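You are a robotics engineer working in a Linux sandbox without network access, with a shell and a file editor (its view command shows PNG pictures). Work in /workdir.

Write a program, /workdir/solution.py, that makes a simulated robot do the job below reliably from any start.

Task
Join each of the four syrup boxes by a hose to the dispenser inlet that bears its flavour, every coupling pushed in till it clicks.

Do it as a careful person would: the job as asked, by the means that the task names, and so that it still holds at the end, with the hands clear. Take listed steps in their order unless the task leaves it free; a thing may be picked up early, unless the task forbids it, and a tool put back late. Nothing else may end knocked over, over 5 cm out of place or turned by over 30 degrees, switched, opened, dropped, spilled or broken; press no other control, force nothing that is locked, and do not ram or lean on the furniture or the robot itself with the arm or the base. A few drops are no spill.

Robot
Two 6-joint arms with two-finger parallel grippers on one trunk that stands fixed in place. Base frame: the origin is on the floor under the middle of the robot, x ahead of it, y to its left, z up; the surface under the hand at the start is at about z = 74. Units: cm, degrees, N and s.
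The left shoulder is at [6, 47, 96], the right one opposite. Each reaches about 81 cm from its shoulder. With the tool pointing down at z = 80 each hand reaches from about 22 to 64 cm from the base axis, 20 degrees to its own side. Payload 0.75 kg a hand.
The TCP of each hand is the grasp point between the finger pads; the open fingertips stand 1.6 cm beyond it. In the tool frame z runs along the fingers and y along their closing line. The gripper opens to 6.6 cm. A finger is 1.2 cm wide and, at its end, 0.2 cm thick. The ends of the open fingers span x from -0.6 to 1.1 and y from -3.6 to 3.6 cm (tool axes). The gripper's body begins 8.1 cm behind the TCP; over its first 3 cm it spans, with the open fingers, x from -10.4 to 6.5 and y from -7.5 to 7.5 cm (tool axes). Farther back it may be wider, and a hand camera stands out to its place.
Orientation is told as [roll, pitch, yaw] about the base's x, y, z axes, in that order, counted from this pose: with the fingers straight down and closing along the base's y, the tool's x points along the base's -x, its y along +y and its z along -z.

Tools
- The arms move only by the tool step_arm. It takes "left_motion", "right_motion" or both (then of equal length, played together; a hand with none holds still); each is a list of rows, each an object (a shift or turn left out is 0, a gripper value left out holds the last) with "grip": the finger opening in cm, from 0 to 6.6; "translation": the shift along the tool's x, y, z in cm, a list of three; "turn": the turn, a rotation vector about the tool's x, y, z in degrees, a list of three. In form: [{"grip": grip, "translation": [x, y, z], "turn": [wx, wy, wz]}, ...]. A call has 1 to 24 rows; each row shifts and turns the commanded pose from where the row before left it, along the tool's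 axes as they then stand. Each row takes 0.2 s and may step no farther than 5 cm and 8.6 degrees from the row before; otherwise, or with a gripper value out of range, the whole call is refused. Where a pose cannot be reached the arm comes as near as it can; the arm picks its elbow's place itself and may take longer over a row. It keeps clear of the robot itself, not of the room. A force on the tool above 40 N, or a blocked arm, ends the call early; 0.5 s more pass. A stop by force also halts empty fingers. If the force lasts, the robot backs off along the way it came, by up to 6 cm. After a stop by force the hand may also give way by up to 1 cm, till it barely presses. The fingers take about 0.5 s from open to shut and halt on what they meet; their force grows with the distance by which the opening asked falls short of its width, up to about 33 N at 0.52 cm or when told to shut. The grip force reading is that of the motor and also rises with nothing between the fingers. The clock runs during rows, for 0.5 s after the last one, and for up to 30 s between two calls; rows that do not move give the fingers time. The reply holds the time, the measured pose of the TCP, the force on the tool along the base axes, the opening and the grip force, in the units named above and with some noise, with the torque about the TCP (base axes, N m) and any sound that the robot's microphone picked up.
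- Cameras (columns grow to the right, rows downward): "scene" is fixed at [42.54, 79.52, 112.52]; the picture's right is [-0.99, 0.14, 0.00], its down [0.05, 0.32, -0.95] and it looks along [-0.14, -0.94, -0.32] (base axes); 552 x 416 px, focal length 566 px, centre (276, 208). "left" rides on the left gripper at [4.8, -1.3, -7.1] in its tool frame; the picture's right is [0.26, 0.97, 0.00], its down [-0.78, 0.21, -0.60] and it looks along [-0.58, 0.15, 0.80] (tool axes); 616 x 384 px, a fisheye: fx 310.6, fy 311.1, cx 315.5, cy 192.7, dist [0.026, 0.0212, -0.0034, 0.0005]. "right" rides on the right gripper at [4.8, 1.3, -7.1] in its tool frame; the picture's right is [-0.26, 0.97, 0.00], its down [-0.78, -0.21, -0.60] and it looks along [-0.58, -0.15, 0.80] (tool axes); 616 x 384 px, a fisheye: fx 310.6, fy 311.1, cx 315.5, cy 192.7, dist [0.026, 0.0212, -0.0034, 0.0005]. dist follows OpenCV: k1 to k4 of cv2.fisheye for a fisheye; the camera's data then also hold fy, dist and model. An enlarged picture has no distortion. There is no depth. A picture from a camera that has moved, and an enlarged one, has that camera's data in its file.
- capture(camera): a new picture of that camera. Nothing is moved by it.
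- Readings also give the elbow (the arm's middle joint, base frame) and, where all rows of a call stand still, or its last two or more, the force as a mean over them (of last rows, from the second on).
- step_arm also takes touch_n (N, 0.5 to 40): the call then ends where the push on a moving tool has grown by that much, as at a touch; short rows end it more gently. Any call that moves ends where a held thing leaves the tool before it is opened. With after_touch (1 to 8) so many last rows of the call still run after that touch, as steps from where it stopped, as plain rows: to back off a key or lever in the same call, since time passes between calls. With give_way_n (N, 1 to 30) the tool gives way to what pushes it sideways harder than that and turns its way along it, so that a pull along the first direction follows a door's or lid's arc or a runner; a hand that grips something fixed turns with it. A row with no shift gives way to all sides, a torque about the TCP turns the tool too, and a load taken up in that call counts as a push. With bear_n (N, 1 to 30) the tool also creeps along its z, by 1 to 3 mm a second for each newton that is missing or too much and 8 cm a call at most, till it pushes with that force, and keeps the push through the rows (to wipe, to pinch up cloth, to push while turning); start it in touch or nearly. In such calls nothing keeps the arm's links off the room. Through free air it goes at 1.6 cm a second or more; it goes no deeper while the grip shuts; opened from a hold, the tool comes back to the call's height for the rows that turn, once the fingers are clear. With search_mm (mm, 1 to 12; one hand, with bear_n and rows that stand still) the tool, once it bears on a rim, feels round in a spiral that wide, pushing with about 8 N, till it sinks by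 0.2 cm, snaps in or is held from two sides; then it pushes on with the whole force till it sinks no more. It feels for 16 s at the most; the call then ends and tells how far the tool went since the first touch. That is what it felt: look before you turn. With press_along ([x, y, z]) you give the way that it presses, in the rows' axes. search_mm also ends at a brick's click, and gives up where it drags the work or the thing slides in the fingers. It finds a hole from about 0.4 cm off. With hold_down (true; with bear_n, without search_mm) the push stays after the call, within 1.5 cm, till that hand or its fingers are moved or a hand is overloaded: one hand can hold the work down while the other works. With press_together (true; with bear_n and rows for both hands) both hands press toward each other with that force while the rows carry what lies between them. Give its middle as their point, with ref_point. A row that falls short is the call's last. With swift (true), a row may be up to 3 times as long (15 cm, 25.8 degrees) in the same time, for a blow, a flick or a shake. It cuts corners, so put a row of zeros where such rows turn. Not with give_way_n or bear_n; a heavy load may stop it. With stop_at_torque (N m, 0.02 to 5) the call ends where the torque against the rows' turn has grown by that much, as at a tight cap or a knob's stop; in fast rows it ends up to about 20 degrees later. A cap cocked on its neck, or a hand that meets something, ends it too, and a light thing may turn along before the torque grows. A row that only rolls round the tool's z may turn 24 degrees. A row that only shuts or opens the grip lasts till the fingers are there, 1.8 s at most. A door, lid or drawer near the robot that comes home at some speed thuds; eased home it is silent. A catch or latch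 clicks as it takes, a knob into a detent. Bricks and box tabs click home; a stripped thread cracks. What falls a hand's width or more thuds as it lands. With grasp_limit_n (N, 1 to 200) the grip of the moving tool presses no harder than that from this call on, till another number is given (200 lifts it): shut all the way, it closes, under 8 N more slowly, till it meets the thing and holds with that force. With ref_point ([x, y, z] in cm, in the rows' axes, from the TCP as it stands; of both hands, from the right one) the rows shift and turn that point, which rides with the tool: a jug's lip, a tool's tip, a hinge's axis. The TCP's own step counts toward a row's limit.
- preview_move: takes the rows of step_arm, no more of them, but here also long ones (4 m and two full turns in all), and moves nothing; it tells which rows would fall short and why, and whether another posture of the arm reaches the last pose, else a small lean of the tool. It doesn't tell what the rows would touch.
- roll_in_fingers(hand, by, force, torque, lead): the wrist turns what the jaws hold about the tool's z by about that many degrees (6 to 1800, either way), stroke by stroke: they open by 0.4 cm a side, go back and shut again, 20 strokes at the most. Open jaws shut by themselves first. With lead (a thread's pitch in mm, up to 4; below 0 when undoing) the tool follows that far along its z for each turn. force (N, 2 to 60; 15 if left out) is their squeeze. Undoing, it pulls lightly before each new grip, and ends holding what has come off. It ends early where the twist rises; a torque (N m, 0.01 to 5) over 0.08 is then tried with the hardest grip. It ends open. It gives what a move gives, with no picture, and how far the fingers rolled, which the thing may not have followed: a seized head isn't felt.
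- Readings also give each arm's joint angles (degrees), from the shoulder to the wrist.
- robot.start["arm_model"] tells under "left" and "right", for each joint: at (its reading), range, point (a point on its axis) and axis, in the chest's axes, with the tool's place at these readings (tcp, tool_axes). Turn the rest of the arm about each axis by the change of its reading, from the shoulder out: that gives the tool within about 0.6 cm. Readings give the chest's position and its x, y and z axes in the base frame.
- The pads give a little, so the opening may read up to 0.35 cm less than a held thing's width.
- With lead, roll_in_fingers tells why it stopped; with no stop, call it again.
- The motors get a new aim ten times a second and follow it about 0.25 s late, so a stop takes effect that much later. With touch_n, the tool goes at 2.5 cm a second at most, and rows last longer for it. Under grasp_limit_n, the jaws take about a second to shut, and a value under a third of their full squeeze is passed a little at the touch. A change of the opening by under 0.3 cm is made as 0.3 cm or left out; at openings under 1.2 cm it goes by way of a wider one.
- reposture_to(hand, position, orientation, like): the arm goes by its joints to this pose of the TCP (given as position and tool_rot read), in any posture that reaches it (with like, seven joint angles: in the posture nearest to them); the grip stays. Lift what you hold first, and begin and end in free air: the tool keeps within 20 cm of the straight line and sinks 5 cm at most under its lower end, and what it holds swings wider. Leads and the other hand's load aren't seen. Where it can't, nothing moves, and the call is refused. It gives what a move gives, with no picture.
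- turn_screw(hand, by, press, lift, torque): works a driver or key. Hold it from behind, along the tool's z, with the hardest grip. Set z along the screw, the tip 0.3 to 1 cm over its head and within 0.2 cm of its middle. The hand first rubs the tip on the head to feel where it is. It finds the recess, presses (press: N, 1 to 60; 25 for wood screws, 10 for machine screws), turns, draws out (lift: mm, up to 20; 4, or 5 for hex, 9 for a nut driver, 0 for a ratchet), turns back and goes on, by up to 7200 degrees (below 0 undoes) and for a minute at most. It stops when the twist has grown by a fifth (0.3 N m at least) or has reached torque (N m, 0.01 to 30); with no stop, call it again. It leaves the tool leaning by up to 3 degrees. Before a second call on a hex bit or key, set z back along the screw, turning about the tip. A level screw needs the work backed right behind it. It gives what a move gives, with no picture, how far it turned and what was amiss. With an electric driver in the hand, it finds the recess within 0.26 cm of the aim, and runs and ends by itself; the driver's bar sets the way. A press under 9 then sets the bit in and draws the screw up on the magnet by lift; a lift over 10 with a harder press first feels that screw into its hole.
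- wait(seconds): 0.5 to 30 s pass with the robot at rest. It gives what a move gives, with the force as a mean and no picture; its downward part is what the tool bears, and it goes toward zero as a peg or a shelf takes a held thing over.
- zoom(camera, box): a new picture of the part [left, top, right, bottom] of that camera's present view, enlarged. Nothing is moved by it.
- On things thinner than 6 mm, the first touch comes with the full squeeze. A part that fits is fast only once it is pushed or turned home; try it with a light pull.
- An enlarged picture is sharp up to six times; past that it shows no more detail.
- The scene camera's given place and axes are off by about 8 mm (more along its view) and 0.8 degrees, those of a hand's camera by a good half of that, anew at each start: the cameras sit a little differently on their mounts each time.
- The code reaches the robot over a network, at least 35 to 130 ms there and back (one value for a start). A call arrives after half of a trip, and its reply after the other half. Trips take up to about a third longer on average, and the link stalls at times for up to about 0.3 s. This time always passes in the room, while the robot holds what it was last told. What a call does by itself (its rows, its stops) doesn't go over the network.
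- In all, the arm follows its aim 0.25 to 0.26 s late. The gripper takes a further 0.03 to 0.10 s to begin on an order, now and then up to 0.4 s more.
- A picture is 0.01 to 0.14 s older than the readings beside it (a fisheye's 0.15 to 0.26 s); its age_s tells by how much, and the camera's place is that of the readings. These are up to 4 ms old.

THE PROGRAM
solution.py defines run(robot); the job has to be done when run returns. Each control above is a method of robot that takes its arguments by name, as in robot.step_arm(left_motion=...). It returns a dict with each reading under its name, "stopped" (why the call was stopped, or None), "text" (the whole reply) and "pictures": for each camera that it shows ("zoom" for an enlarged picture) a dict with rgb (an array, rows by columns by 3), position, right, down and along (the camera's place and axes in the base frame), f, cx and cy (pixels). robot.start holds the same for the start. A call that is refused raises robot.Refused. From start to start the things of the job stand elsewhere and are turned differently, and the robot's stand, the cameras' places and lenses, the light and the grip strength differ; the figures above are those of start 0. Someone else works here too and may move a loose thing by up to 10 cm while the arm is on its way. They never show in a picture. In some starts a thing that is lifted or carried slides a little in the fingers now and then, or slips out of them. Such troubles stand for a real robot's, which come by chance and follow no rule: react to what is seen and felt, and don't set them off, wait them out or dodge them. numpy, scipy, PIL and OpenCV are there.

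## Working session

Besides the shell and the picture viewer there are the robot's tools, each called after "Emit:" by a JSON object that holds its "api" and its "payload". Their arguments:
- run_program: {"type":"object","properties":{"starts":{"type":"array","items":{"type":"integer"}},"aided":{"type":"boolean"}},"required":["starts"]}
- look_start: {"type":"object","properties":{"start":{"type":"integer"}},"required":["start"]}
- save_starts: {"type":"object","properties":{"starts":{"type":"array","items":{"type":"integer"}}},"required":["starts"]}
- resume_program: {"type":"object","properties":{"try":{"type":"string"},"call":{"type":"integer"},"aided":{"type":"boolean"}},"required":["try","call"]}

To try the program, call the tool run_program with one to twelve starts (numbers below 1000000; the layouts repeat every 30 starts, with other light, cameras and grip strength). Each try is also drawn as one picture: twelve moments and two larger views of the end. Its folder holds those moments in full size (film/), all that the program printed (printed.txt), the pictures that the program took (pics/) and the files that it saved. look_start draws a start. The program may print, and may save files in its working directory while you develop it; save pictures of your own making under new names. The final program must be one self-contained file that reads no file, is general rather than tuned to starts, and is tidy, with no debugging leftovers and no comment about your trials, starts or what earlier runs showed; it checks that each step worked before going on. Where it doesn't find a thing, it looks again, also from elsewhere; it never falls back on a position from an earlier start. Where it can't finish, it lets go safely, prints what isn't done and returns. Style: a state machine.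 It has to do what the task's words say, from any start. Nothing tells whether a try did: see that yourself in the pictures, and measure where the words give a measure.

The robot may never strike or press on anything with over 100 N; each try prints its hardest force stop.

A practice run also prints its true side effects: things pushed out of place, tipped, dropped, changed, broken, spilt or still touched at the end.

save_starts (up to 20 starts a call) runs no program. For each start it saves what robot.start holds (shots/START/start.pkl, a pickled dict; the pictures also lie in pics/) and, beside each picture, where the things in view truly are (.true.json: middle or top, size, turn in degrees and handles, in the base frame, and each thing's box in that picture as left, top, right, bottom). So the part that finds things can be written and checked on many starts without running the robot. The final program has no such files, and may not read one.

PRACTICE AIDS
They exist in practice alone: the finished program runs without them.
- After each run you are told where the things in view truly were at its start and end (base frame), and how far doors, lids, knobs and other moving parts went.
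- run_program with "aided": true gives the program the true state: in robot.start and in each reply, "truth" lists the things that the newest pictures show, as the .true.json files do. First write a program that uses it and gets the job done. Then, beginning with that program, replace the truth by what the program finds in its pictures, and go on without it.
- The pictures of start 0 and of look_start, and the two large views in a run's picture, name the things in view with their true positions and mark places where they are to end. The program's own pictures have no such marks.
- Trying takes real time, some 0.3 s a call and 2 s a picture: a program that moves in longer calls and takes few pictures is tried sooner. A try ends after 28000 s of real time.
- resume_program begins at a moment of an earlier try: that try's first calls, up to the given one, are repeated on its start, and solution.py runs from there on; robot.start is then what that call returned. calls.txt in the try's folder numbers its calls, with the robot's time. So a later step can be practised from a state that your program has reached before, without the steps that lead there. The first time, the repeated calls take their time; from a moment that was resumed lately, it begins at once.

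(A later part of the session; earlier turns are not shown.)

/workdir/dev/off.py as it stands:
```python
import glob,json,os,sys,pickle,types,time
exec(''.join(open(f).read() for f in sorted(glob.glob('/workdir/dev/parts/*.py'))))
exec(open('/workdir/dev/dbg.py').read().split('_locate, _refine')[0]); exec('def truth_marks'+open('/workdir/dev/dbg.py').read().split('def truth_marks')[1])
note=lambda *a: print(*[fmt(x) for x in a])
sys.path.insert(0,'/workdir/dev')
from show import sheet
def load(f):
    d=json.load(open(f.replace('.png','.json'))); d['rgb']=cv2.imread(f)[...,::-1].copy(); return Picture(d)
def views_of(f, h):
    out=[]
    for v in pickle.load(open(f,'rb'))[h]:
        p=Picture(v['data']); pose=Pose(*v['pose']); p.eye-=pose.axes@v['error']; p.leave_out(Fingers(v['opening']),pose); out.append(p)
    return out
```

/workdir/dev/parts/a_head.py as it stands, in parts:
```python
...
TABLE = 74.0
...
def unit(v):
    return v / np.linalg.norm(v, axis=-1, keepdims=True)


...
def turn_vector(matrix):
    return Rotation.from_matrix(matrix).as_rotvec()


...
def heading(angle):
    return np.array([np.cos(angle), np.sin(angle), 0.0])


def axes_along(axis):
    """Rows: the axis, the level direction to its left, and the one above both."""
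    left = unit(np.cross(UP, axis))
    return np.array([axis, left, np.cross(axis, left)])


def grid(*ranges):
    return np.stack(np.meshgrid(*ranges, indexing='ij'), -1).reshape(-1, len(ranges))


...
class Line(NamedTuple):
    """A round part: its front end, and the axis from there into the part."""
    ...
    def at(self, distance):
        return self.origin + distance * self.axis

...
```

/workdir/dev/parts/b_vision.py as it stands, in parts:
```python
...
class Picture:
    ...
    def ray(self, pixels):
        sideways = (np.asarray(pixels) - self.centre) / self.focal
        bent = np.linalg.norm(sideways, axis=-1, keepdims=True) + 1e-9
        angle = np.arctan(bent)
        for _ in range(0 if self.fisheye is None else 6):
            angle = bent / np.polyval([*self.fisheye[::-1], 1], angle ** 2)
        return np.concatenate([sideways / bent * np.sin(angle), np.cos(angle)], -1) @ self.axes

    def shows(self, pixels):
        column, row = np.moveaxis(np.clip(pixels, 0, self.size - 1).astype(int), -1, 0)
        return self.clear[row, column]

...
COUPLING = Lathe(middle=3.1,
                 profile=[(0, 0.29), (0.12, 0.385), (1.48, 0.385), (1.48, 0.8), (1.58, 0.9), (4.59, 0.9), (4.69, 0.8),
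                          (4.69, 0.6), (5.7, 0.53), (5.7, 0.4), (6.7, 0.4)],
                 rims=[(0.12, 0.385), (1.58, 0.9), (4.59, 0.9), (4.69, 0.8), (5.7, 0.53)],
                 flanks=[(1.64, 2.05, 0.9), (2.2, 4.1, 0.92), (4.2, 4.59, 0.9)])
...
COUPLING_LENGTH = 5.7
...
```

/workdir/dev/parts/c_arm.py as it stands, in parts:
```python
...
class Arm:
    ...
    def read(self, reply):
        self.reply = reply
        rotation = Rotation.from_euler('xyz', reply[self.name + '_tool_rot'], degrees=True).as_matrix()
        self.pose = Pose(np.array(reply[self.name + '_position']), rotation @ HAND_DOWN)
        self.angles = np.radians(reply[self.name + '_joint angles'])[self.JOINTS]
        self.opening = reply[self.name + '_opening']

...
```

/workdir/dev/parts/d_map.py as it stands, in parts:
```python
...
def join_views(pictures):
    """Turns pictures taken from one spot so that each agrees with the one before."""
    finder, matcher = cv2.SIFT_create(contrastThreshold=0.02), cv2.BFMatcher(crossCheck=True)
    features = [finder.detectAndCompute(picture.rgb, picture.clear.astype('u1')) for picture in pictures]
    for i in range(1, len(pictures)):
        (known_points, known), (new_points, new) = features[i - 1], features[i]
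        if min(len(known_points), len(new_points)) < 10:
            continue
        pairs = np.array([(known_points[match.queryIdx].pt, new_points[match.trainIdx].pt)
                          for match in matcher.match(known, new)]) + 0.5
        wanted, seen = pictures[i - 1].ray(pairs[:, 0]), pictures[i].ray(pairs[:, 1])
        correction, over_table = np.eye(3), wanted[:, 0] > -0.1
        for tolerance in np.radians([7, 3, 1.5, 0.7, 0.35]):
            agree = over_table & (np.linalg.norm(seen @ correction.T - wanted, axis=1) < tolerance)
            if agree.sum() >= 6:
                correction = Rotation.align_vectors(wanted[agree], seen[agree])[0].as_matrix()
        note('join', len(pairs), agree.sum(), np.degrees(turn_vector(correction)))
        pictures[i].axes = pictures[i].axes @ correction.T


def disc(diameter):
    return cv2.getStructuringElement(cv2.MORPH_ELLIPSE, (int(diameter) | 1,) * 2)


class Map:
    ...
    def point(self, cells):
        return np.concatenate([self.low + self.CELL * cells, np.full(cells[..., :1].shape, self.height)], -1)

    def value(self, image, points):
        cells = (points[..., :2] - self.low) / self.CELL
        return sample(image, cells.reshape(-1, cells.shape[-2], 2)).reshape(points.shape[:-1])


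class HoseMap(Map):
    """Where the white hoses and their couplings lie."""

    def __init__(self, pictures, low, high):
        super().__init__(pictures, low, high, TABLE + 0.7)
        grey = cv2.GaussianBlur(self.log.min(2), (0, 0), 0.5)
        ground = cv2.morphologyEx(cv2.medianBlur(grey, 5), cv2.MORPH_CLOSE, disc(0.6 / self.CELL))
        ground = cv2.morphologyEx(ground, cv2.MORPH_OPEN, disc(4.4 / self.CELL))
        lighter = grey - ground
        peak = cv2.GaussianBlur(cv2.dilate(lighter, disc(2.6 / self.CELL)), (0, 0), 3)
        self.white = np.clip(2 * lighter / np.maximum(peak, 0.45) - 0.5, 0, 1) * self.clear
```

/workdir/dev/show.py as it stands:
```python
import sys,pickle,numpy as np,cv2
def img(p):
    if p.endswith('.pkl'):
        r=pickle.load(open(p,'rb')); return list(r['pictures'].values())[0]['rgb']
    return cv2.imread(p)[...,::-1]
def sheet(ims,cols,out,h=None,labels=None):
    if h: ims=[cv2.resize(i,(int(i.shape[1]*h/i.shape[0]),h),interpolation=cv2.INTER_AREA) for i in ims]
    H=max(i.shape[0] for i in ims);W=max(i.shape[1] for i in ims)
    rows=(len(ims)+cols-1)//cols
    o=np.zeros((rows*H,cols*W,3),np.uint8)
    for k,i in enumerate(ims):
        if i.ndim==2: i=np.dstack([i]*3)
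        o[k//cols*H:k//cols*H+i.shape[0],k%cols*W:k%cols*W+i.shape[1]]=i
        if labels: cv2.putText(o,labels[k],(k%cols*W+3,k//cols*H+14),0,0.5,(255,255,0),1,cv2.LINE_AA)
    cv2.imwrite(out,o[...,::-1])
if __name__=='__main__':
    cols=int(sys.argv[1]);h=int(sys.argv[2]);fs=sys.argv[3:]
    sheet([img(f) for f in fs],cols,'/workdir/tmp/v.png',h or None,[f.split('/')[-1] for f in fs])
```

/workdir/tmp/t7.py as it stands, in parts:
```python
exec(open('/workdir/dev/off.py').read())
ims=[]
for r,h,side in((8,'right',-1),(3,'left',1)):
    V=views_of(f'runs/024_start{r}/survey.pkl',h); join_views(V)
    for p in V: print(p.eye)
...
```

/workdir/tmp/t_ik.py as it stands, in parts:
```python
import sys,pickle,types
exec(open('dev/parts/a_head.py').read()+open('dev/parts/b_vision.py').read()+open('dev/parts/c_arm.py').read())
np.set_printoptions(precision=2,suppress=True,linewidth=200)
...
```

View /workdir/tmp/v.png

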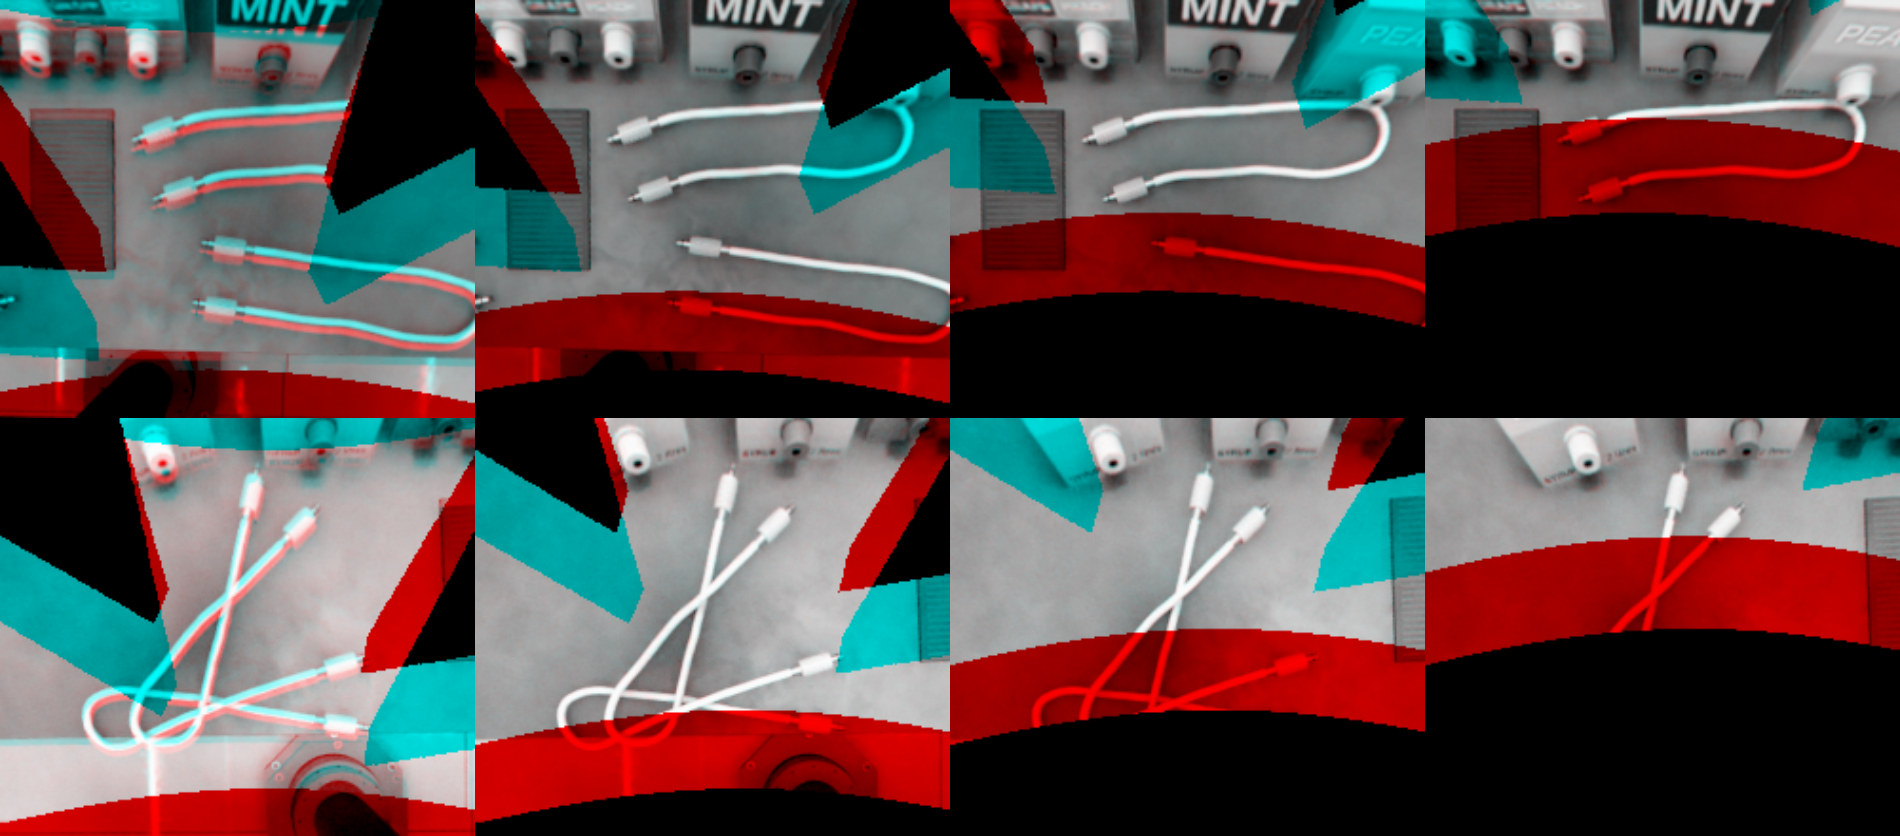

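```bash
cd /workdir; python3 - <<'E'
p='dev/parts/d_map.py'; s=open(p).read()
s=s.replace("""        wanted, seen = pictures[i - 1].ray(pairs[:, 0]), pictures[i].ray(pairs[:, 1])
""","""        wanted = unit(pictures[i - 1].point(pairs[:, 0], TABLE + 2) - pictures[i].eye)
        seen = pictures[i].ray(pairs[:, 1])
""").replace("        note('join', len(pairs), agree.sum(), np.degrees(turn_vector(correction)))\n","")
s+='''        self.zones = {}

    def coupling_fits(self, angle):
        """For each cell, how much it looks like the middle of a coupling whose hose leaves at this angle."""
        offsets = (np.indices((55, 55)).T - 27) * self.CELL
        along, aside = offsets @ heading(angle)[:2], np.abs(offsets @ heading(angle + np.pi / 2)[:2])

        def mean(first, last, inner, outer):
            zone = np.clip(np.min([along - first, last - along, aside - inner, outer - aside], 0) / self.CELL + 0.5, 0, 1)
            return cv2.filter2D(self.white, -1, (zone / zone.sum()).astype('f4'))

        return np.array([mean(-1.3, 1.3, -1, 0.4), mean(-1.3, 1.3, 0.4, 0.8), mean(-1.3, 1.3, 1.25, 1.7),
                         mean(-3.2, -2.1, 0.45, 1.1), mean(-4.6, -3.4, -1, 0.7), mean(2.2, 4.2, 0.65, 1.1), mean(3, 5, -1, 0.3)])
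'''
open(p,'w').write(s)
p='dev/parts/b_vision.py'; s=open(p).read()
s=s.replace('''    def shows(self, pixels):''','''    def point(self, pixels, height):
        """Where the rays of these pixels come down to a height."""
        rays = self.ray(pixels)
        return self.eye + rays * (self.eye[2] - height) / np.maximum(-rays[..., 2:], 0.05)

    def shows(self, pixels):''')
open(p,'w').write(s)
E
cat >> dev/off.py <<'E'
def topdown(m, im=None, k=2):
    if im is None: im=np.clip(np.exp(m.log)-15,0,255).astype('u1')
    elif im.ndim==2: im=np.dstack([(np.clip(im,0,1)*255).astype('u1')]*3)
    out=cv2.resize(np.ascontiguousarray(np.swapaxes(im,0,1)[::-1,::-1]),None,fx=k,fy=k)
    def px(p):
        c=(np.asarray(p)[...,:2]-m.low)/m.CELL*k
        return np.stack([out.shape[1]-c[...,1],out.shape[0]-c[...,0]],-1).round().astype(int)
    return out,px
E
cat > tmp/t8.py <<'E'
exec(open('/workdir/dev/off.py').read())
ims=[]
for r in (3,8,14,22,27):
  for h,side in(('left',1),('right',-1)):
    V=views_of(f'runs/024_start{r}/survey.pkl',h); join_views(V)
    xf={3:56.3,22:56.3}.get(r,51.3)
    m=HoseMap(V,(xf-42,side*24-36),(xf+4,side*24+36)); t=time.time()
    A=np.arange(48)*np.pi/24
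    Z=np.array([m.coupling_fits(a) for a in A]); 
    S=np.tensordot([.3,.7,-.5,-.4,-.4,-.4,.3],Z,(0,1))-.3; best=S.max(0); arg=S.argmax(0)
    pk=np.argwhere((best==ndimage.maximum_filter(best,9))&(best>0.3))
    im,px=topdown(m)
    print(r,h,sorted([round(float(best[tuple(p)]),2) for p in pk])[::-1],round(time.time()-t,1))
    for p in pk:
        c=m.points[tuple(p)]; d=heading(A[arg[tuple(p)]]); cv2.line(im,px(c-3.1*d),px(c+2.6*d),(255,0,0),1); cv2.putText(im,'%d'%(100*best[tuple(p)]),px(c-4.5*d),0,.5,(255,255,0),1)
    ims.append(im)
sheet(ims[:6],3,'tmp/v.png',400)
E
python3 tmp/t8.py
```

```text
3 left [0.97, 0.96, 0.92, 0.9, 0.72, 0.65, 0.6, 0.58, 0.57, 0.54, 0.53, 0.53, 0.51, 0.5, 0.5, 0.48, 0.48, 0.46, 0.43, 0.41, 0.4, 0.4, 0.4, 0.38, 0.37, 0.37, 0.36, 0.36, 0.34, 0.32] 1.5
3 right [0.9, 0.88, 0.84, 0.77, 0.73, 0.64, 0.64, 0.6, 0.6, 0.59, 0.58, 0.57, 0.52, 0.51, 0.49, 0.49, 0.48, 0.47, 0.46, 0.42, 0.42, 0.42, 0.42, 0.41, 0.4, 0.4, 0.39, 0.39, 0.39, 0.37, 0.37, 0.35, 0.35, 0.35, 0.35, 0.34, 0.31] 1.2
8 left [0.94, 0.93, 0.93, 0.93, 0.56, 0.52, 0.5, 0.49, 0.43, 0.42, 0.42, 0.4, 0.4, 0.39, 0.38, 0.38, 0.38, 0.36, 0.36, 0.36, 0.35, 0.35, 0.35, 0.34, 0.34, 0.33, 0.32, 0.31, 0.3, 0.3, 0.3, 0.3] 1.3
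8 right [0.93, 0.92, 0.86, 0.85, 0.82, 0.79, 0.74, 0.69, 0.67, 0.52, 0.5, 0.5, 0.45, 0.41, 0.41, 0.4, 0.4, 0.39, 0.39, 0.38, 0.37, 0.37, 0.36, 0.36, 0.35, 0.35, 0.35, 0.35, 0.34, 0.34, 0.34, 0.33, 0.33, 0.32, 0.32, 0.32, 0.32, 0.32, 0.32, 0.31, 0.31, 0.31, 0.31] 1.1
14 left [0.9, 0.88, 0.84, 0.82, 0.71, 0.7, 0.62, 0.6, 0.59, 0.58, 0.57, 0.57, 0.57, 0.55, 0.54, 0.52, 0.51, 0.51, 0.5, 0.48, 0.43, 0.42, 0.4, 0.39, 0.38, 0.37, 0.36, 0.35, 0.35, 0.35, 0.34, 0.34, 0.34] 1.3
14 right [0.94, 0.88, 0.87, 0.81, 0.73, 0.59, 0.59, 0.54, 0.53, 0.51, 0.49, 0.49, 0.49, 0.47, 0.47, 0.46, 0.45, 0.45, 0.4, 0.4, 0.4, 0.4, 0.37, 0.37, 0.36, 0.36, 0.36, 0.35, 0.34, 0.33, 0.33, 0.33, 0.32, 0.32, 0.31, 0.3, 0.3, 0.3] 1.0
22 left [0.94, 0.91, 0.91, 0.89, 0.74, 0.67, 0.64, 0.59, 0.54, 0.54, 0.54, 0.54, 0.52, 0.51, 0.5, 0.48, 0.45, 0.45, 0.44, 0.42, 0.42, 0.4, 0.39, 0.36, 0.34, 0.34, 0.33, 0.33, 0.31, 0.31, 0.31, 0.3, 0.3, 0.3] 1.3
22 right [0.91, 0.91, 0.91, 0.85, 0.64, 0.63, 0.62, 0.62, 0.59, 0.55, 0.54, 0.52, 0.51, 0.51, 0.5, 0.5, 0.48, 0.47, 0.45, 0.43, 0.43, 0.42, 0.42, 0.39, 0.39, 0.37, 0.36, 0.36, 0.35, 0.34, 0.34, 0.31, 0.3, 0.3] 1.1
27 left [0.96, 0.95, 0.95, 0.94, 0.94, 0.92, 0.86, 0.83, 0.65, 0.64, 0.61, 0.59, 0.58, 0.51, 0.5, 0.49, 0.48, 0.48, 0.47, 0.45, 0.45, 0.45, 0.44, 0.4, 0.39, 0.38, 0.37, 0.36, 0.36, 0.35, 0.35, 0.34, 0.32, 0.31, 0.31, 0.3, 0.3] 1.2
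27 right [1.0, 0.99, 0.96, 0.94, 0.75, 0.63, 0.53, 0.51, 0.51, 0.46, 0.45, 0.45, 0.44, 0.44, 0.44, 0.42, 0.42, 0.42, 0.4, 0.4, 0.4, 0.38, 0.38, 0.38, 0.37, 0.37, 0.37, 0.37, 0.36, 0.36, 0.36, 0.36, 0.35, 0.34, 0.33, 0.33, 0.33, 0.32, 0.3] 1.1
```

View /workdir/tmp/v.png

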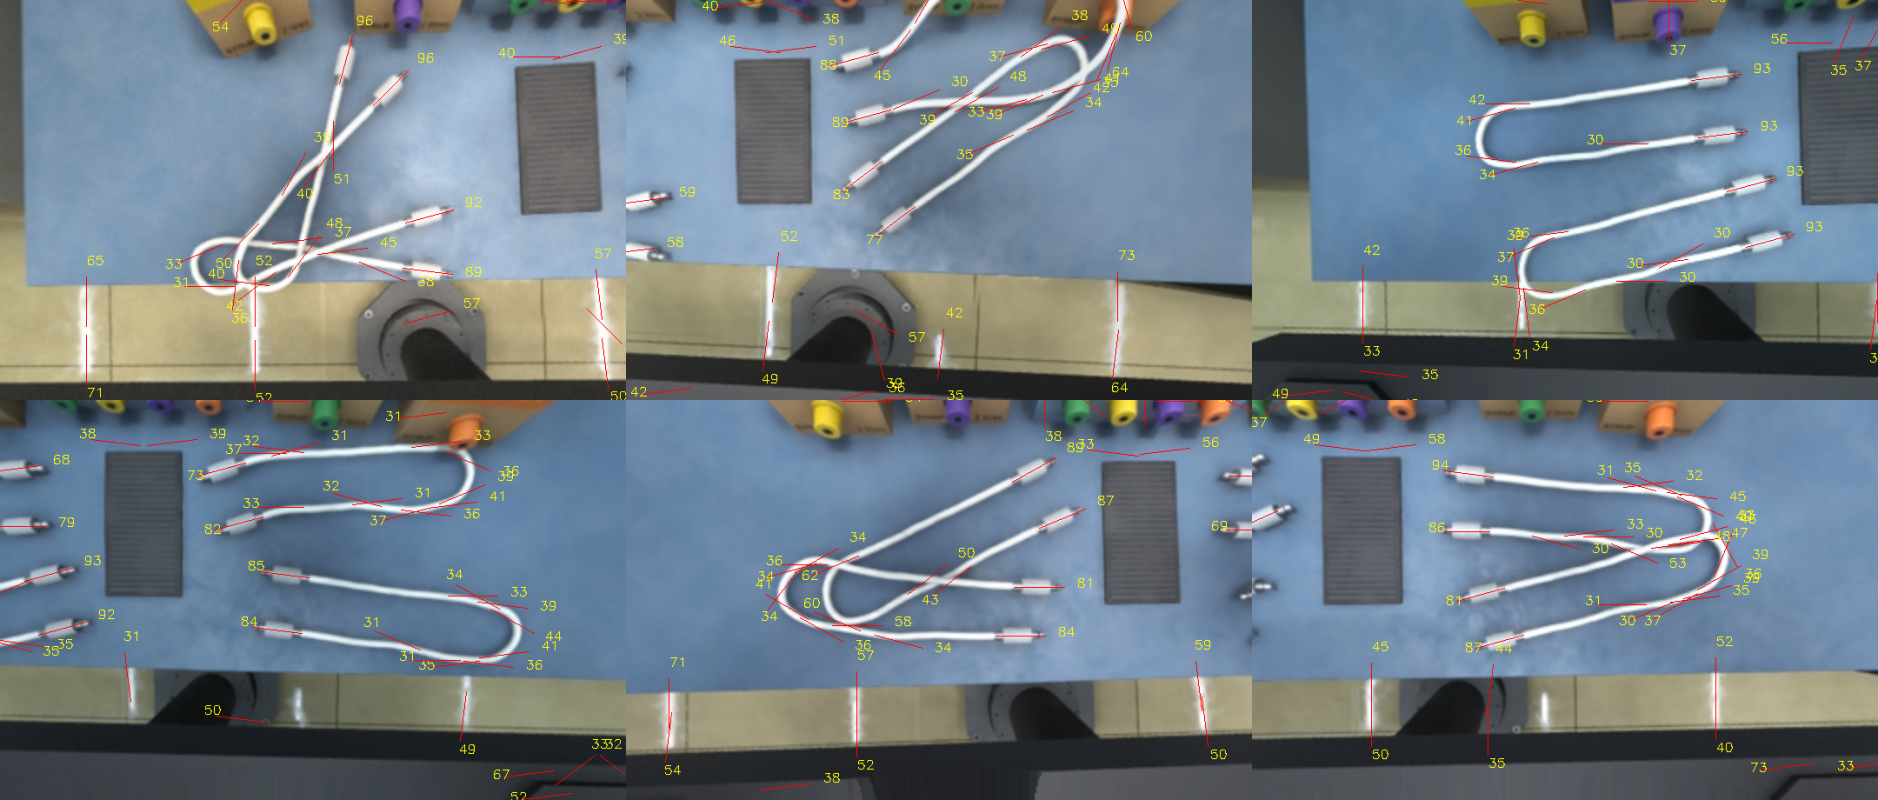

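```bash
cd /workdir; cat > tmp/t9.py <<'E'
exec(open('/workdir/dev/off.py').read())
ims=[];P=[]
for r in (3,8,14,22,27):
  for h,side in(('left',1),('right',-1)):
    V=views_of(f'runs/024_start{r}/survey.pkl',h); join_views(V)
    xf={3:56.3,22:56.3}.get(r,51.3)
    m=HoseMap(V,(xf-30,side*20-20),(xf+4,side*20+20)); t=time.time()
    A=np.arange(48)*np.pi/24
    Z=np.array([m.coupling_fits(a) for a in A]); 
    S=np.tensordot([.3,.7,-.5,-.4,-.4,-.4,.3],Z,(0,1))-.3; best=S.max(0); arg=S.argmax(0)
    pk=np.argwhere((best==ndimage.maximum_filter(best,9))&(best>0.72))
    for p in pk[:4]:
        c=m.points[tuple(p)]; F=axes_along(heading(A[arg[tuple(p)]]))
        g=grid(np.arange(-2,2.01,.05),np.arange(-5,5.01,.05)).reshape(81,201,2)[...,::-1]@F[:2]+c
        L=np.dstack([m.value(m.log[...,k].copy(),g) for k in range(3)]); P.append(L)
        ims.append(np.clip(np.exp(L)-15,0,255).astype('u1'))
M=np.mean(P,0); ims.append(np.clip(np.exp(M)-15,0,255).astype('u1'))
sheet(ims,8,'tmp/v.png')
np.set_printoptions(precision=2)
for u in np.arange(-4,4.1,.4):
    i=int(100+u*20); g=np.array(P)[:,36:45,i].mean(1); bg=np.array(P)[:,[0,-1],i].mean(1); ref=np.array(P)[:,36:45,170:190].mean((1,2))
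    rel=(g[:,0]-bg[:,0])/(ref[:,0]-bg[:,0]); ch=((g[:,0]-g[:,2])-(bg[:,0]-bg[:,2]))/((ref[:,0]-ref[:,2])-(bg[:,0]-bg[:,2])); b=g[:,2]-ref[:,2]
    print('%.1f red %.2f+-%.2f chroma %.2f+-%.2f blue %.2f+-%.2f'%(u,rel.mean(),rel.std(),ch.mean(),ch.std(),b.mean(),b.std()))
E
python3 tmp/t9.py
```

```text
-4.0 red -0.02+-0.11 chroma 3.28+-20.64 blue -0.31+-0.13
-3.6 red -0.03+-0.11 chroma -0.02+-0.34 blue -0.32+-0.12
-3.2 red -0.01+-0.14 chroma 0.14+-0.23 blue -0.35+-0.11
-2.8 red 0.14+-0.21 chroma 0.56+-0.20 blue -0.37+-0.11
-2.4 red 0.11+-0.24 chroma 0.76+-0.17 blue -0.46+-0.14
-2.0 red 0.45+-0.21 chroma 0.83+-0.13 blue -0.28+-0.11
-1.6 red 0.74+-0.15 chroma 0.91+-0.10 blue -0.14+-0.09
-1.2 red 0.92+-0.08 chroma 0.95+-0.10 blue -0.04+-0.05
-0.8 red 0.91+-0.09 chroma 0.95+-0.11 blue -0.04+-0.05
-0.4 red 0.91+-0.09 chroma 0.95+-0.10 blue -0.05+-0.06
-0.0 red 0.91+-0.09 chroma 0.95+-0.11 blue -0.05+-0.05
0.4 red 0.91+-0.09 chroma 0.95+-0.11 blue -0.05+-0.05
0.8 red 0.90+-0.08 chroma 0.95+-0.11 blue -0.05+-0.05
1.2 red 0.90+-0.08 chroma 0.95+-0.10 blue -0.06+-0.06
1.6 red 0.84+-0.08 chroma 0.96+-0.11 blue -0.10+-0.06
2.0 red 0.84+-0.05 chroma 0.99+-0.07 blue -0.11+-0.05
2.4 red 0.82+-0.05 chroma 0.99+-0.05 blue -0.12+-0.05
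2.8 red 0.92+-0.07 chroma 1.00+-0.03 blue -0.05+-0.04
3.2 red 1.01+-0.04 chroma 1.01+-0.02 blue 0.00+-0.02
3.6 red 1.00+-0.01 chroma 1.00+-0.01 blue 0.00+-0.01
4.0 red 1.00+-0.01 chroma 1.00+-0.02 blue 0.00+-0.00
```

View /workdir/tmp/v.png

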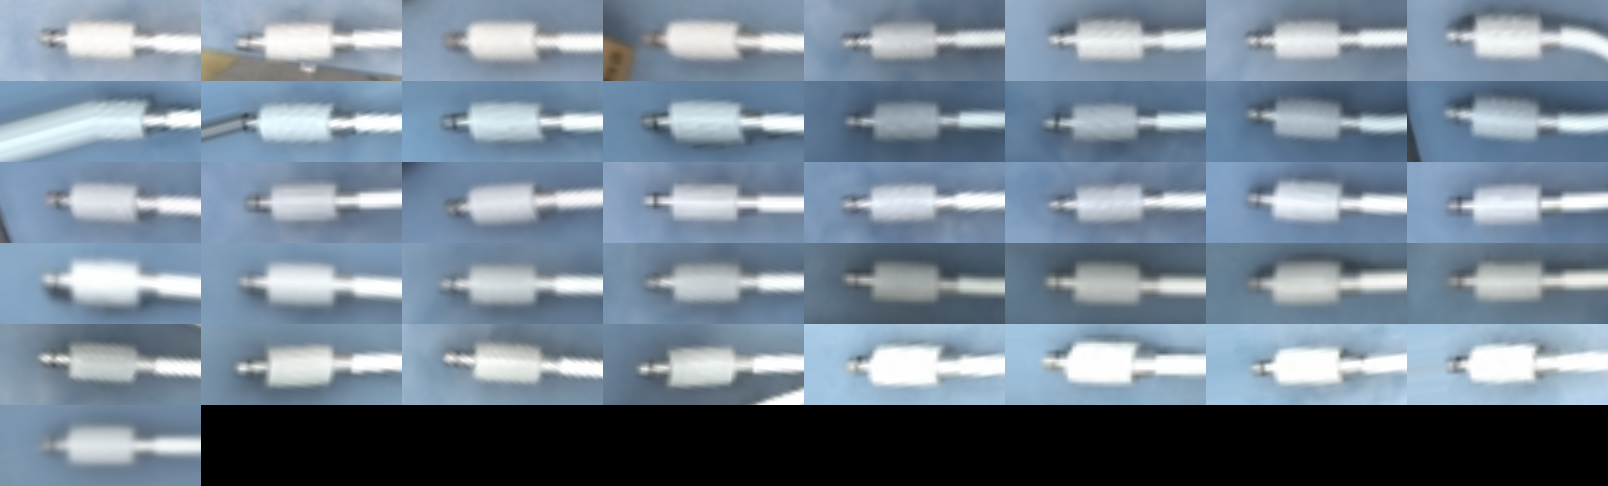

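```bash
cd /workdir; python3 - <<'E'
p='dev/parts/d_map.py'; s=open(p).read()
s=s[:s.index("class HoseMap(Map)")]+'''class Hose(NamedTuple):
    """A way that a hose may run from a known end to a coupling."""
    path: np.ndarray
    end: Line
    cost: float


class HoseMap(Map):
    """Where the white hoses and their couplings lie."""
    ANGLES = np.radians(np.arange(0, 360, 7.5))

    def __init__(self, pictures, low, high):
        super().__init__(pictures, low, high, TABLE + 0.7)
        self.eye = pictures[-1].eye
        grey = cv2.GaussianBlur(self.log.min(2), (0, 0), 0.5)
        ground = cv2.morphologyEx(cv2.medianBlur(grey, 5), cv2.MORPH_CLOSE, disc(0.6 / self.CELL))
        lighter = grey - cv2.morphologyEx(ground, cv2.MORPH_OPEN, disc(4.4 / self.CELL))
        contrast = np.maximum(cv2.GaussianBlur(cv2.dilate(lighter, disc(2.6 / self.CELL)), (0, 0), 3), 0.45)
        self.white = np.clip(2 * lighter / contrast - 0.5, 0, 1) * self.clear
        xx, xy, yy = (-ndimage.gaussian_filter(grey, 1.3, order=order) / contrast / 0.17 for order in ((0, 2), (1, 1), (2, 0)))
        self.ridges = np.dstack([(xx + yy) / 2, (yy - xx) / 2, -xy])
        self.beige = cv2.medianBlur(255 * (self.log[..., 0] - self.log[..., 2] > 0.2).astype('u1'), 25) > 0
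        self.coupling_scores = np.array([self.coupling_score(angle) for angle in self.ANGLES])

    def coupling_score(self, angle):
        """For each cell, how much it looks like the middle of a coupling whose hose leaves at this angle."""
        offsets = (np.indices((55, 55)).T - 27) * self.CELL
        along, aside = offsets @ heading(angle)[:2], np.abs(offsets @ heading(angle + np.pi / 2)[:2])
        kernel = 0
        for first, last, inner, outer, weight in COUPLING_ZONES:
            zone = np.clip(np.min([along - first, last - along, aside - inner, outer - aside], 0) / self.CELL + 0.5, 0, 1)
            kernel = kernel + weight * zone / zone.sum()
        return cv2.filter2D(self.white, -1, kernel.astype('f4')) - 0.3 - 0.4 * self.beige

    def couplings(self, least):
        """The couplings with at least this score, the clearest first."""
        best = self.coupling_scores.max(0)
        peaks = [tuple(peak) for peak in np.argwhere((best > least) & (best == cv2.dilate(best, disc(2.6 / self.CELL))))]
        return [lying(self.points[peak], heading(self.ANGLES[self.coupling_scores[(..., *peak)].argmax()]))
                for peak in sorted(peaks, key=lambda peak: -best[peak])]

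    def follow(self, coupling):
        """The likely ways of the hose that leaves this coupling: a beam search in steps of 1 cm."""
        rear = coupling.at(COUPLING_LENGTH)
        seen = self.eye + (rear - self.eye) * (self.eye[2] - self.height) / (self.eye[2] - rear[2])
        length = HOSE_LENGTH + 0.7 * (rear - seen) @ coupling.axis
        aside, bend = grid(np.arange(-1.2, 1.3, 0.2), np.radians([-15, 0, 15])).T
        points = seen + aside[:, None] * axes_along(coupling.axis)[1]
        angles, costs = np.arctan2(*coupling.axis[1::-1]) + bend, aside ** 2
        bends, steps, arrivals = np.radians([0, -5, 5, -12, 12, -20, 20, -30, 30]), [], []
        while len(steps) < length + 7:
            angles = angles[:, None] + bends
            ways = np.dstack([np.cos(angles), np.sin(angles), 0 * angles])
            points = points[:, None] + ways
            mean, cosine, sine = np.moveaxis(self.value(self.ridges, points), -1, 0)
            ridge = np.clip(0.5 * mean + 1.5 * (cosine * np.cos(2 * angles) + sine * np.sin(2 * angles)), 0, 1)
            white = (self.value(self.white, points) + self.value(self.white, points - ways / 2)) / 2
            costs = (costs[:, None] + 1.2 * (1 - white) + 0.5 * (1 - ridge) + 2.5 * bends ** 2).ravel()
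            points, ways, angles = points.reshape(-1, 3), ways.reshape(-1, 3), angles.ravel()
            sectors = np.round(angles / self.ANGLES[1]).astype(int)
            order = np.argsort(costs)
            states = np.round(points[order, :2] / 0.3) @ [1e6, 1e3] + sectors[order] % len(self.ANGLES)
            kept = order[np.sort(np.unique(states, return_index=True)[1])[:3000]]
            points, ways, angles, costs = points[kept], ways[kept], angles[kept], costs[kept]
            steps.append((points, kept // len(bends)))
            if len(steps) > length - 7:
                middles = points + (COUPLING_LENGTH - COUPLING.middle) * ways
                columns, rows = np.clip((middles[:, :2] - self.low) / self.CELL, 0, np.array(self.white.shape[::-1]) - 1).astype(int).T
                scores = self.coupling_scores[(sectors[kept] + len(self.ANGLES) // 2) % len(self.ANGLES), rows, columns]
                totals = costs - 0.2 * len(steps) + 14 * (1 - scores) + 0.15 * (len(steps) - length) ** 2
                arrivals += [(totals[i], len(steps), i, lying(middles[i], -ways[i])) for i in np.flatnonzero(scores > 0.35)]
        hoses = []
        for total, count, index, end in sorted(arrivals, key=lambda arrival: arrival[0]):
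            if len(hoses) < 6 and not any(same_coupling(end, hose.end) for hose in hoses):
                path = []
                for points, parents in steps[count - 1::-1]:
                    path.append(points[index])
                    index = parents[index]
                hoses.append(Hose(np.array(path[::-1]), end, total))
        return hoses


def lying(middle, axis):
    return Line(np.r_[middle[:2], TABLE + 0.9] - COUPLING.middle * axis, axis)


def same_coupling(a, b):
    offset = (a.at(COUPLING.middle) - b.at(COUPLING.middle)) @ axes_along(a.axis).T
    return abs(offset[0]) < 3 and abs(offset[1]) < 1.2 and a.axis @ b.axis > 0.7


HOSE_LENGTH = 50
# Around a coupling's middle: from, to (toward the hose), inner, outer (to either side), weight of whiteness there.
COUPLING_ZONES = [(-1.3, 1.3, -1, 0.4, 0.3), (-1.3, 1.3, 0.4, 0.8, 0.7), (-1.3, 1.3, 1.25, 1.7, -0.4),
                  (-2.9, -2.1, -1, 1.0, -0.5), (-4.4, -3.4, -1, 0.7, -0.2), (1.9, 3.2, 0.6, 1.0, -0.6), (3, 5, -1, 0.3, 0.3)]
'''
s=s.replace("reshape(points.shape[:-1])","reshape(points.shape[:-1] + image.shape[2:])")
open(p,'w').write(s)
E
cat > tmp/t8.py <<'E'
exec(open('/workdir/dev/off.py').read())
ims=[]
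for r in (3,14,27,8,22):
  for h,side in(('left',1),('right',-1)):
    V=views_of(f'runs/024_start{r}/survey.pkl',h); join_views(V)
    xf={3:56.3,22:56.3}.get(r,51.3); t=time.time()
    m=HoseMap(V,(xf-42,side*24-30),(xf+12,side*24+30)); C=m.couplings(0.7); t1=time.time()
    im,px=topdown(m); print(r,h)
    for i,c in enumerate(C):
        H=m.follow(c)
        def idx(e): return ([j for j,o in enumerate(C) if same_coupling(e,o)]+['?'])[0]
        print('   ',i,[(idx(x.end),round(float(x.cost),1),len(x.path)) for x in H[:4]])
        cv2.putText(im,str(i),px(c.at(-1.5)),0,.7,(255,255,0),2)
        if H: cv2.polylines(im,[px(H[0].path)],False,[(255,0,0),(0,200,0),(0,0,255),(255,0,255)][i%4],1)
    ims.append(im)
print(t1-t,(time.time()-t1)/len(C))
sheet(ims[:6],3,'tmp/v.png')
E
python3 tmp/t8.py
```

```text
3 left
    0 [(2, -1.6, 48), (0, -0.1, 55), (3, 0.3, 47), (1, 1.2, 55)]
    1 [(2, -2.4, 48), (3, 0.4, 47), (1, 0.5, 56), (0, 1.1, 55)]
    2 [(1, -2.5, 48), (0, -1.7, 48), (2, -0.1, 54), (3, 0.4, 53)]
    3 [(0, -1.3, 47), (2, -0.5, 53), (1, 0.3, 47), (3, 0.7, 53)]
3 right
    0 [('?', 3.8, 50), ('?', 5.4, 54), ('?', 5.9, 47), ('?', 8.1, 49)]
    1 [(1, -2.2, 50), (3, -1.2, 52), (2, -1.1, 53), ('?', 6.7, 51)]
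    2 [(1, -1.4, 53), (3, 1.7, 55), (2, 3.5, 56), ('?', 7.2, 47)]
    3 [(1, -3.0, 52), (2, 0.7, 55), ('?', 5.2, 47), ('?', 7.0, 53)]
14 left
    0 [(3, -2.9, 48), (2, -2.6, 50), (1, -1.0, 55), ('?', 2.7, 48)]
    1 [(0, -1.3, 55), (3, -1.0, 50), (2, -1.0, 53), ('?', 2.2, 50)]
    2 [(0, -3.9, 50), (2, -1.6, 49), (1, -1.3, 53), (3, -1.0, 55)]
    3 [(0, -4.5, 48), (1, -2.0, 50), (2, -0.1, 56), ('?', 3.8, 47)]
14 right
    0 [(3, -2.7, 52), (1, -2.6, 53), (2, 2.5, 57)]
    1 [(0, -3.3, 53), (2, -0.2, 55)]
    2 [(3, -1.1, 54), (1, -1.0, 55), (0, 1.5, 57)]
    3 [(0, -3.3, 52), (2, -2.4, 53)]
27 left
    0 [(1, -1.8, 52), (4, 4.7, 57), ('?', 6.3, 45)]
    1 [(0, -1.8, 52), (3, -1.5, 48)]
    2 []
    3 [(1, -1.8, 48), (4, -1.5, 52), ('?', 8.8, 53), (1, 10.8, 49)]
    4 [(3, -1.9, 52), (0, 3.2, 57)]
    5 []
27 right
    0 [(2, -4.3, 54), ('?', 7.0, 45), (0, 15.0, 56), (1, 16.4, 44)]
    1 [(3, -1.8, 54), (0, 12.9, 44), (1, 18.2, 56)]
    2 [(0, -4.5, 54), ('?', 5.4, 46), (2, 15.8, 57)]
    3 [(1, -2.6, 54), (3, 17.2, 56), ('?', 18.2, 56)]
8 left
    0 [(2, -4.4, 54)]
    1 [(3, -2.9, 55), ('?', 16.1, 56)]
    2 [(0, -4.2, 54)]
    3 [(1, -3.2, 55)]
8 right
    0 [(1, -3.8, 53)]
    1 [(0, -2.3, 53), ('?', 16.4, 56)]
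    2 [(4, -1.1, 54), ('?', 2.3, 50)]
    3 [('?', 3.0, 50), ('?', 5.4, 46), ('?', 5.5, 54), ('?', 11.8, 43)]
    4 [(2, -1.9, 54), ('?', 3.1, 50)]
22 left
    0 [(3, -3.4, 53), (2, 0.5, 53)]
    1 [(2, -2.3, 53), (3, 4.1, 54)]
    2 [(1, -2.6, 53), (0, 0.8, 53)]
    3 [(0, -3.8, 53), (1, 3.1, 54), (2, 10.9, 43)]
22 right
    0 [(2, -3.3, 53), (1, 3.9, 45), (3, 6.8, 46), ('?', 8.6, 46)]
    1 [(3, -3.1, 53), (0, 3.1, 46), (1, 4.8, 55), ('?', 10.0, 55)]
    2 [(0, -4.2, 53), (3, 5.4, 44), ('?', 6.4, 50), ('?', 9.2, 48)]
    3 [(1, -2.8, 53), (2, 5.0, 46), (0, 5.7, 47), ('?', 9.2, 49)]
0.332592248916626 0.3278787136077881
```

View /workdir/tmp/v.png

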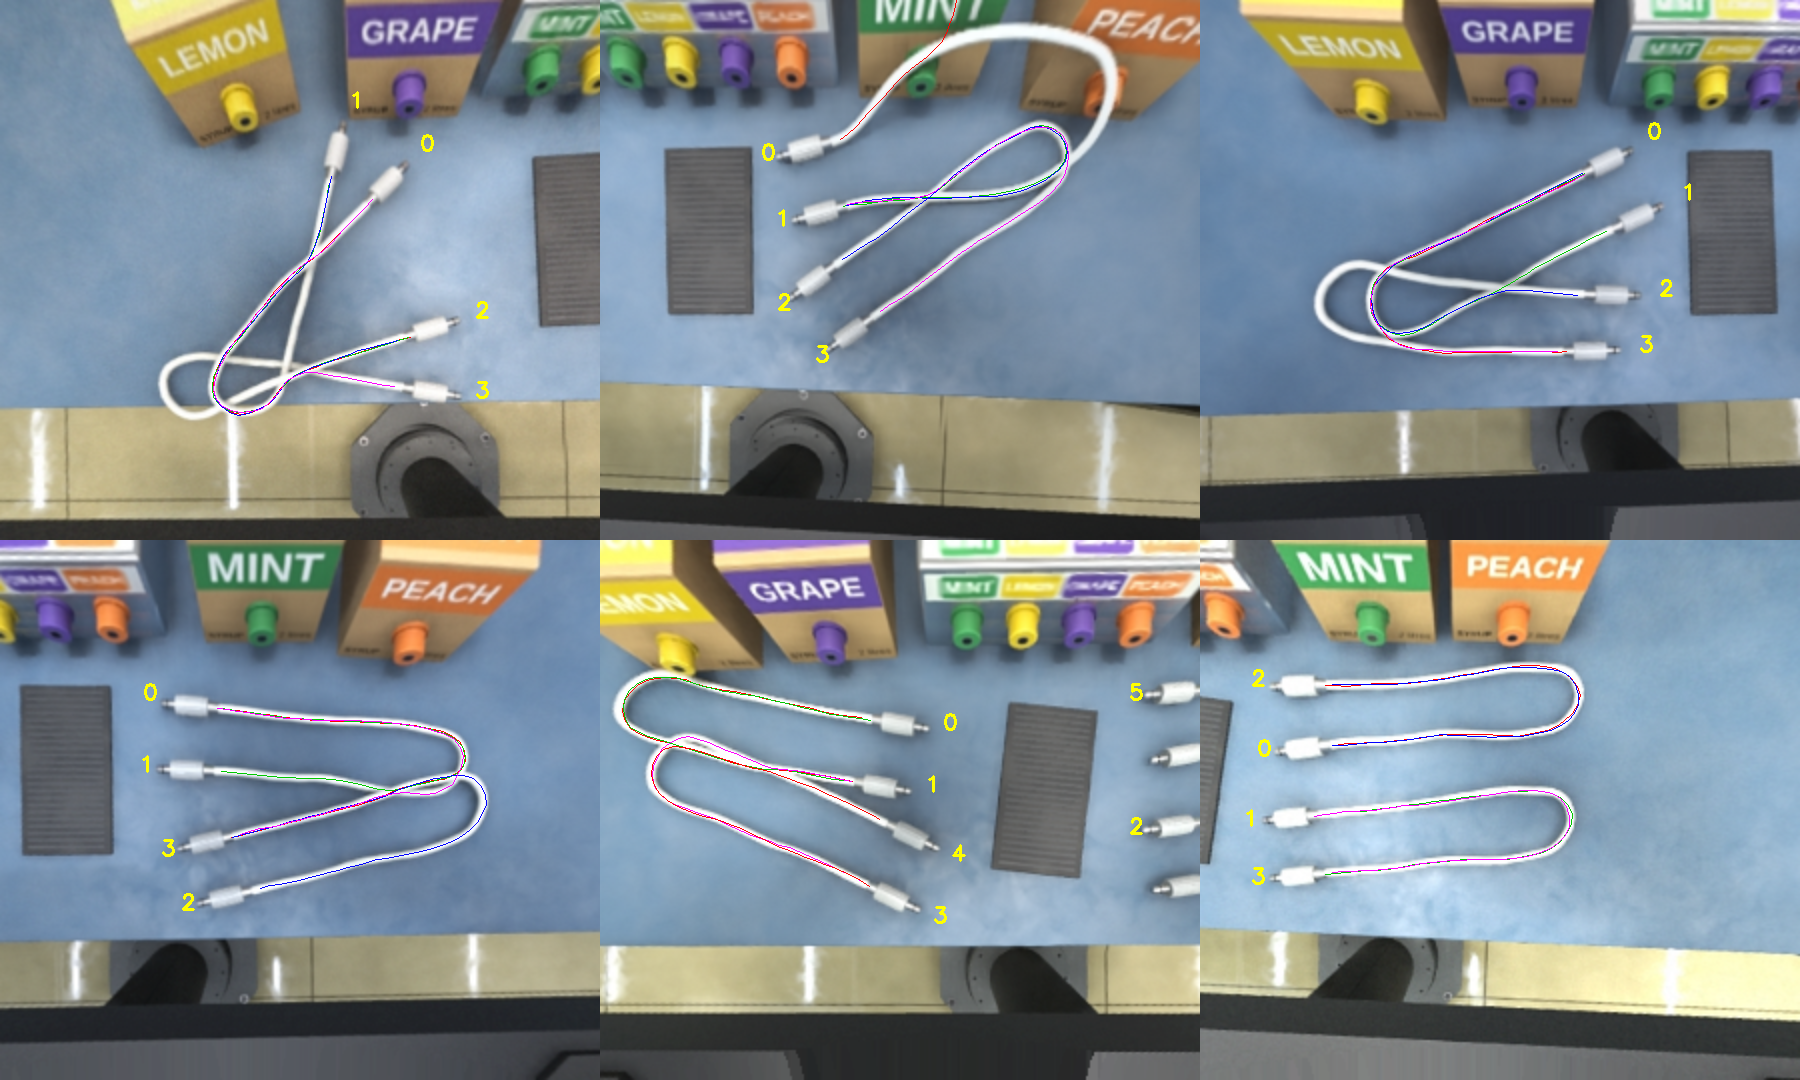

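```bash
cd /workdir; python3 - <<'E'
p='dev/parts/d_map.py'; s=open(p).read()
s=s.replace("HOSE_LENGTH = 50","HOSE_LENGTH = 54\nTUNE = dict(white=1.2, ridge=0.5, bend=2.5, change=0, sharp=1.5, mean=0.5, length=0.15, sigma=1.3)")
s=s.replace("""            costs = (costs[:, None] + 1.2 * (1 - white) + 0.5 * (1 - ridge) + 2.5 * bends ** 2).ravel()
""","""            costs = (costs[:, None] + TUNE['white'] * (1 - white) + TUNE['ridge'] * (1 - ridge) + TUNE['bend'] * bends ** 2 + TUNE['change'] * (bends - last[:, None]) ** 2).ravel()
""").replace("0.5 * mean + 1.5 * (","TUNE['mean'] * mean + TUNE['sharp'] * (").replace("0.15 * (len(steps) - length)","TUNE['length'] * (len(steps) - length)")
s=s.replace("            steps.append((points, kept // len(bends)))","            last = bends[kept % len(bends)]\n            steps.append((points, kept // len(bends)))")
s=s.replace("        while len(steps) <","        last = 0 * angles\n        while len(steps) <").replace("gaussian_filter(grey, 1.3,","gaussian_filter(grey, TUNE['sigma'],").replace("/ contrast / 0.17","/ contrast / 0.17 * (TUNE['sigma'] / 1.3)")
s=s.replace("if len(hoses) < 6 and not any(same_coupling(end, hose.end) for hose in hoses):","if len(hoses) < 6 and not any(same_coupling(end, other) for other in [coupling] + [hose.end for hose in hoses]):")
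s=s.replace("[0, -5, 5, -12, 12, -20, 20, -30, 30]","[-30, -23, -17, -12, -7, -3, 0, 3, 7, 12, 17, 23, 30]")
open(p,'w').write(s)
E
cat > tmp/t10.py <<'E'
exec(open('/workdir/dev/off.py').read())
from scipy.spatial.distance import cdist
cases=[]
for r,h in ((3,'left'),(3,'right'),(14,'left'),(14,'right'),(27,'left'),(22,'left'),(22,'right')):
    side=1 if h=='left' else -1
    V=views_of(f'runs/024_start{r}/survey.pkl',h); join_views(V); xf={3:56.3,22:56.3}.get(r,51.3)
    pairs={}
    for v in pickle.load(open(f'runs/024_start{r}/survey.pkl','rb'))[h]:
        for t in v['truth']:
            if t['name']=='syrup hose': k=tuple(np.round(t['centre'][:2]))
            elif 'coupling' in t['name'] and (t['centre'][1]-{3:-5,27:10}.get(r,0))*side>0: pairs.setdefault(k,set()).add(tuple(t['centre'][:2]))
    cases.append((r,h,V,(xf-42,side*24-32),(xf+12,side*24+34),[list(v) for v in pairs.values()]))
def ev(**k):
    TUNE.update(k); out=[]
    for r,h,V,lo,hi,pairs in cases:
        m=HoseMap(V,lo,hi); C=m.couplings(0.7); T=np.array([pairs[0][0],pairs[0][-1],pairs[1][0],pairs[1][-1]])
        D=cdist(T,[c.at(3)[:2] for c in C]); C=[C[j] for j in D.argmin(1)]
        H=[m.follow(c) for c in C]
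        def get(i,j): return [x for x in H[i] if same_coupling(x.end,C[j])]+[x for x in H[j] if same_coupling(x.end,C[i])]
        def tot(a,b,c,d):
            return min([p.cost+q.cost+0.5*(cdist(p.path,q.path).min(1)<0.6).sum() for p in get(a,b) for q in get(c,d)]+[60])
        t=tot(0,1,2,3); out.append(round(float(min(tot(0,2,1,3),tot(0,3,1,2))-t),1))
    print(k,out,flush=True)
if __name__=='__main__':
    ev(); ev(bend=6); ev(bend=3,change=15); ev(bend=6,change=15); ev(ridge=1); ev(sharp=3,mean=-1); ev(sigma=0.9); ev(bend=10,change=30,white=2,ridge=1.5)
E
time python3 tmp/t10.py
```

```text
{} [16.7, 0.0, 1.0, 1.5, 5.1, 8.8, 29.8]
{'bend': 6} [18.9, 0.0, 2.5, 1.1, 6.5, 8.3, 31.4]
{'bend': 3, 'change': 15} [20.4, 0.0, 1.8, 0.3, 6.2, 7.3, 32.5]
{'bend': 6, 'change': 15} [8.9, 0.0, 2.3, 1.8, 4.7, 8.9, 31.2]
{'ridge': 1} [20.7, 0.0, 4.6, 3.4, 6.2, 11.1, 34.5]
{'sharp': 3, 'mean': -1} [21.0, 0.0, 4.8, 0.9, 4.5, 10.8, 32.9]
{'sigma': 0.9} [23.4, 0.0, 3.6, 0.7, 2.8, 10.9, 33.2]
{'bend': 10, 'change': 30, 'white': 2, 'ridge': 1.5} [9.2, 0.0, 7.2, 3.9, 2.5, 15.5, 22.4]
real	2m12.697s
user	2m11.975s
sys	0m1.479s
```

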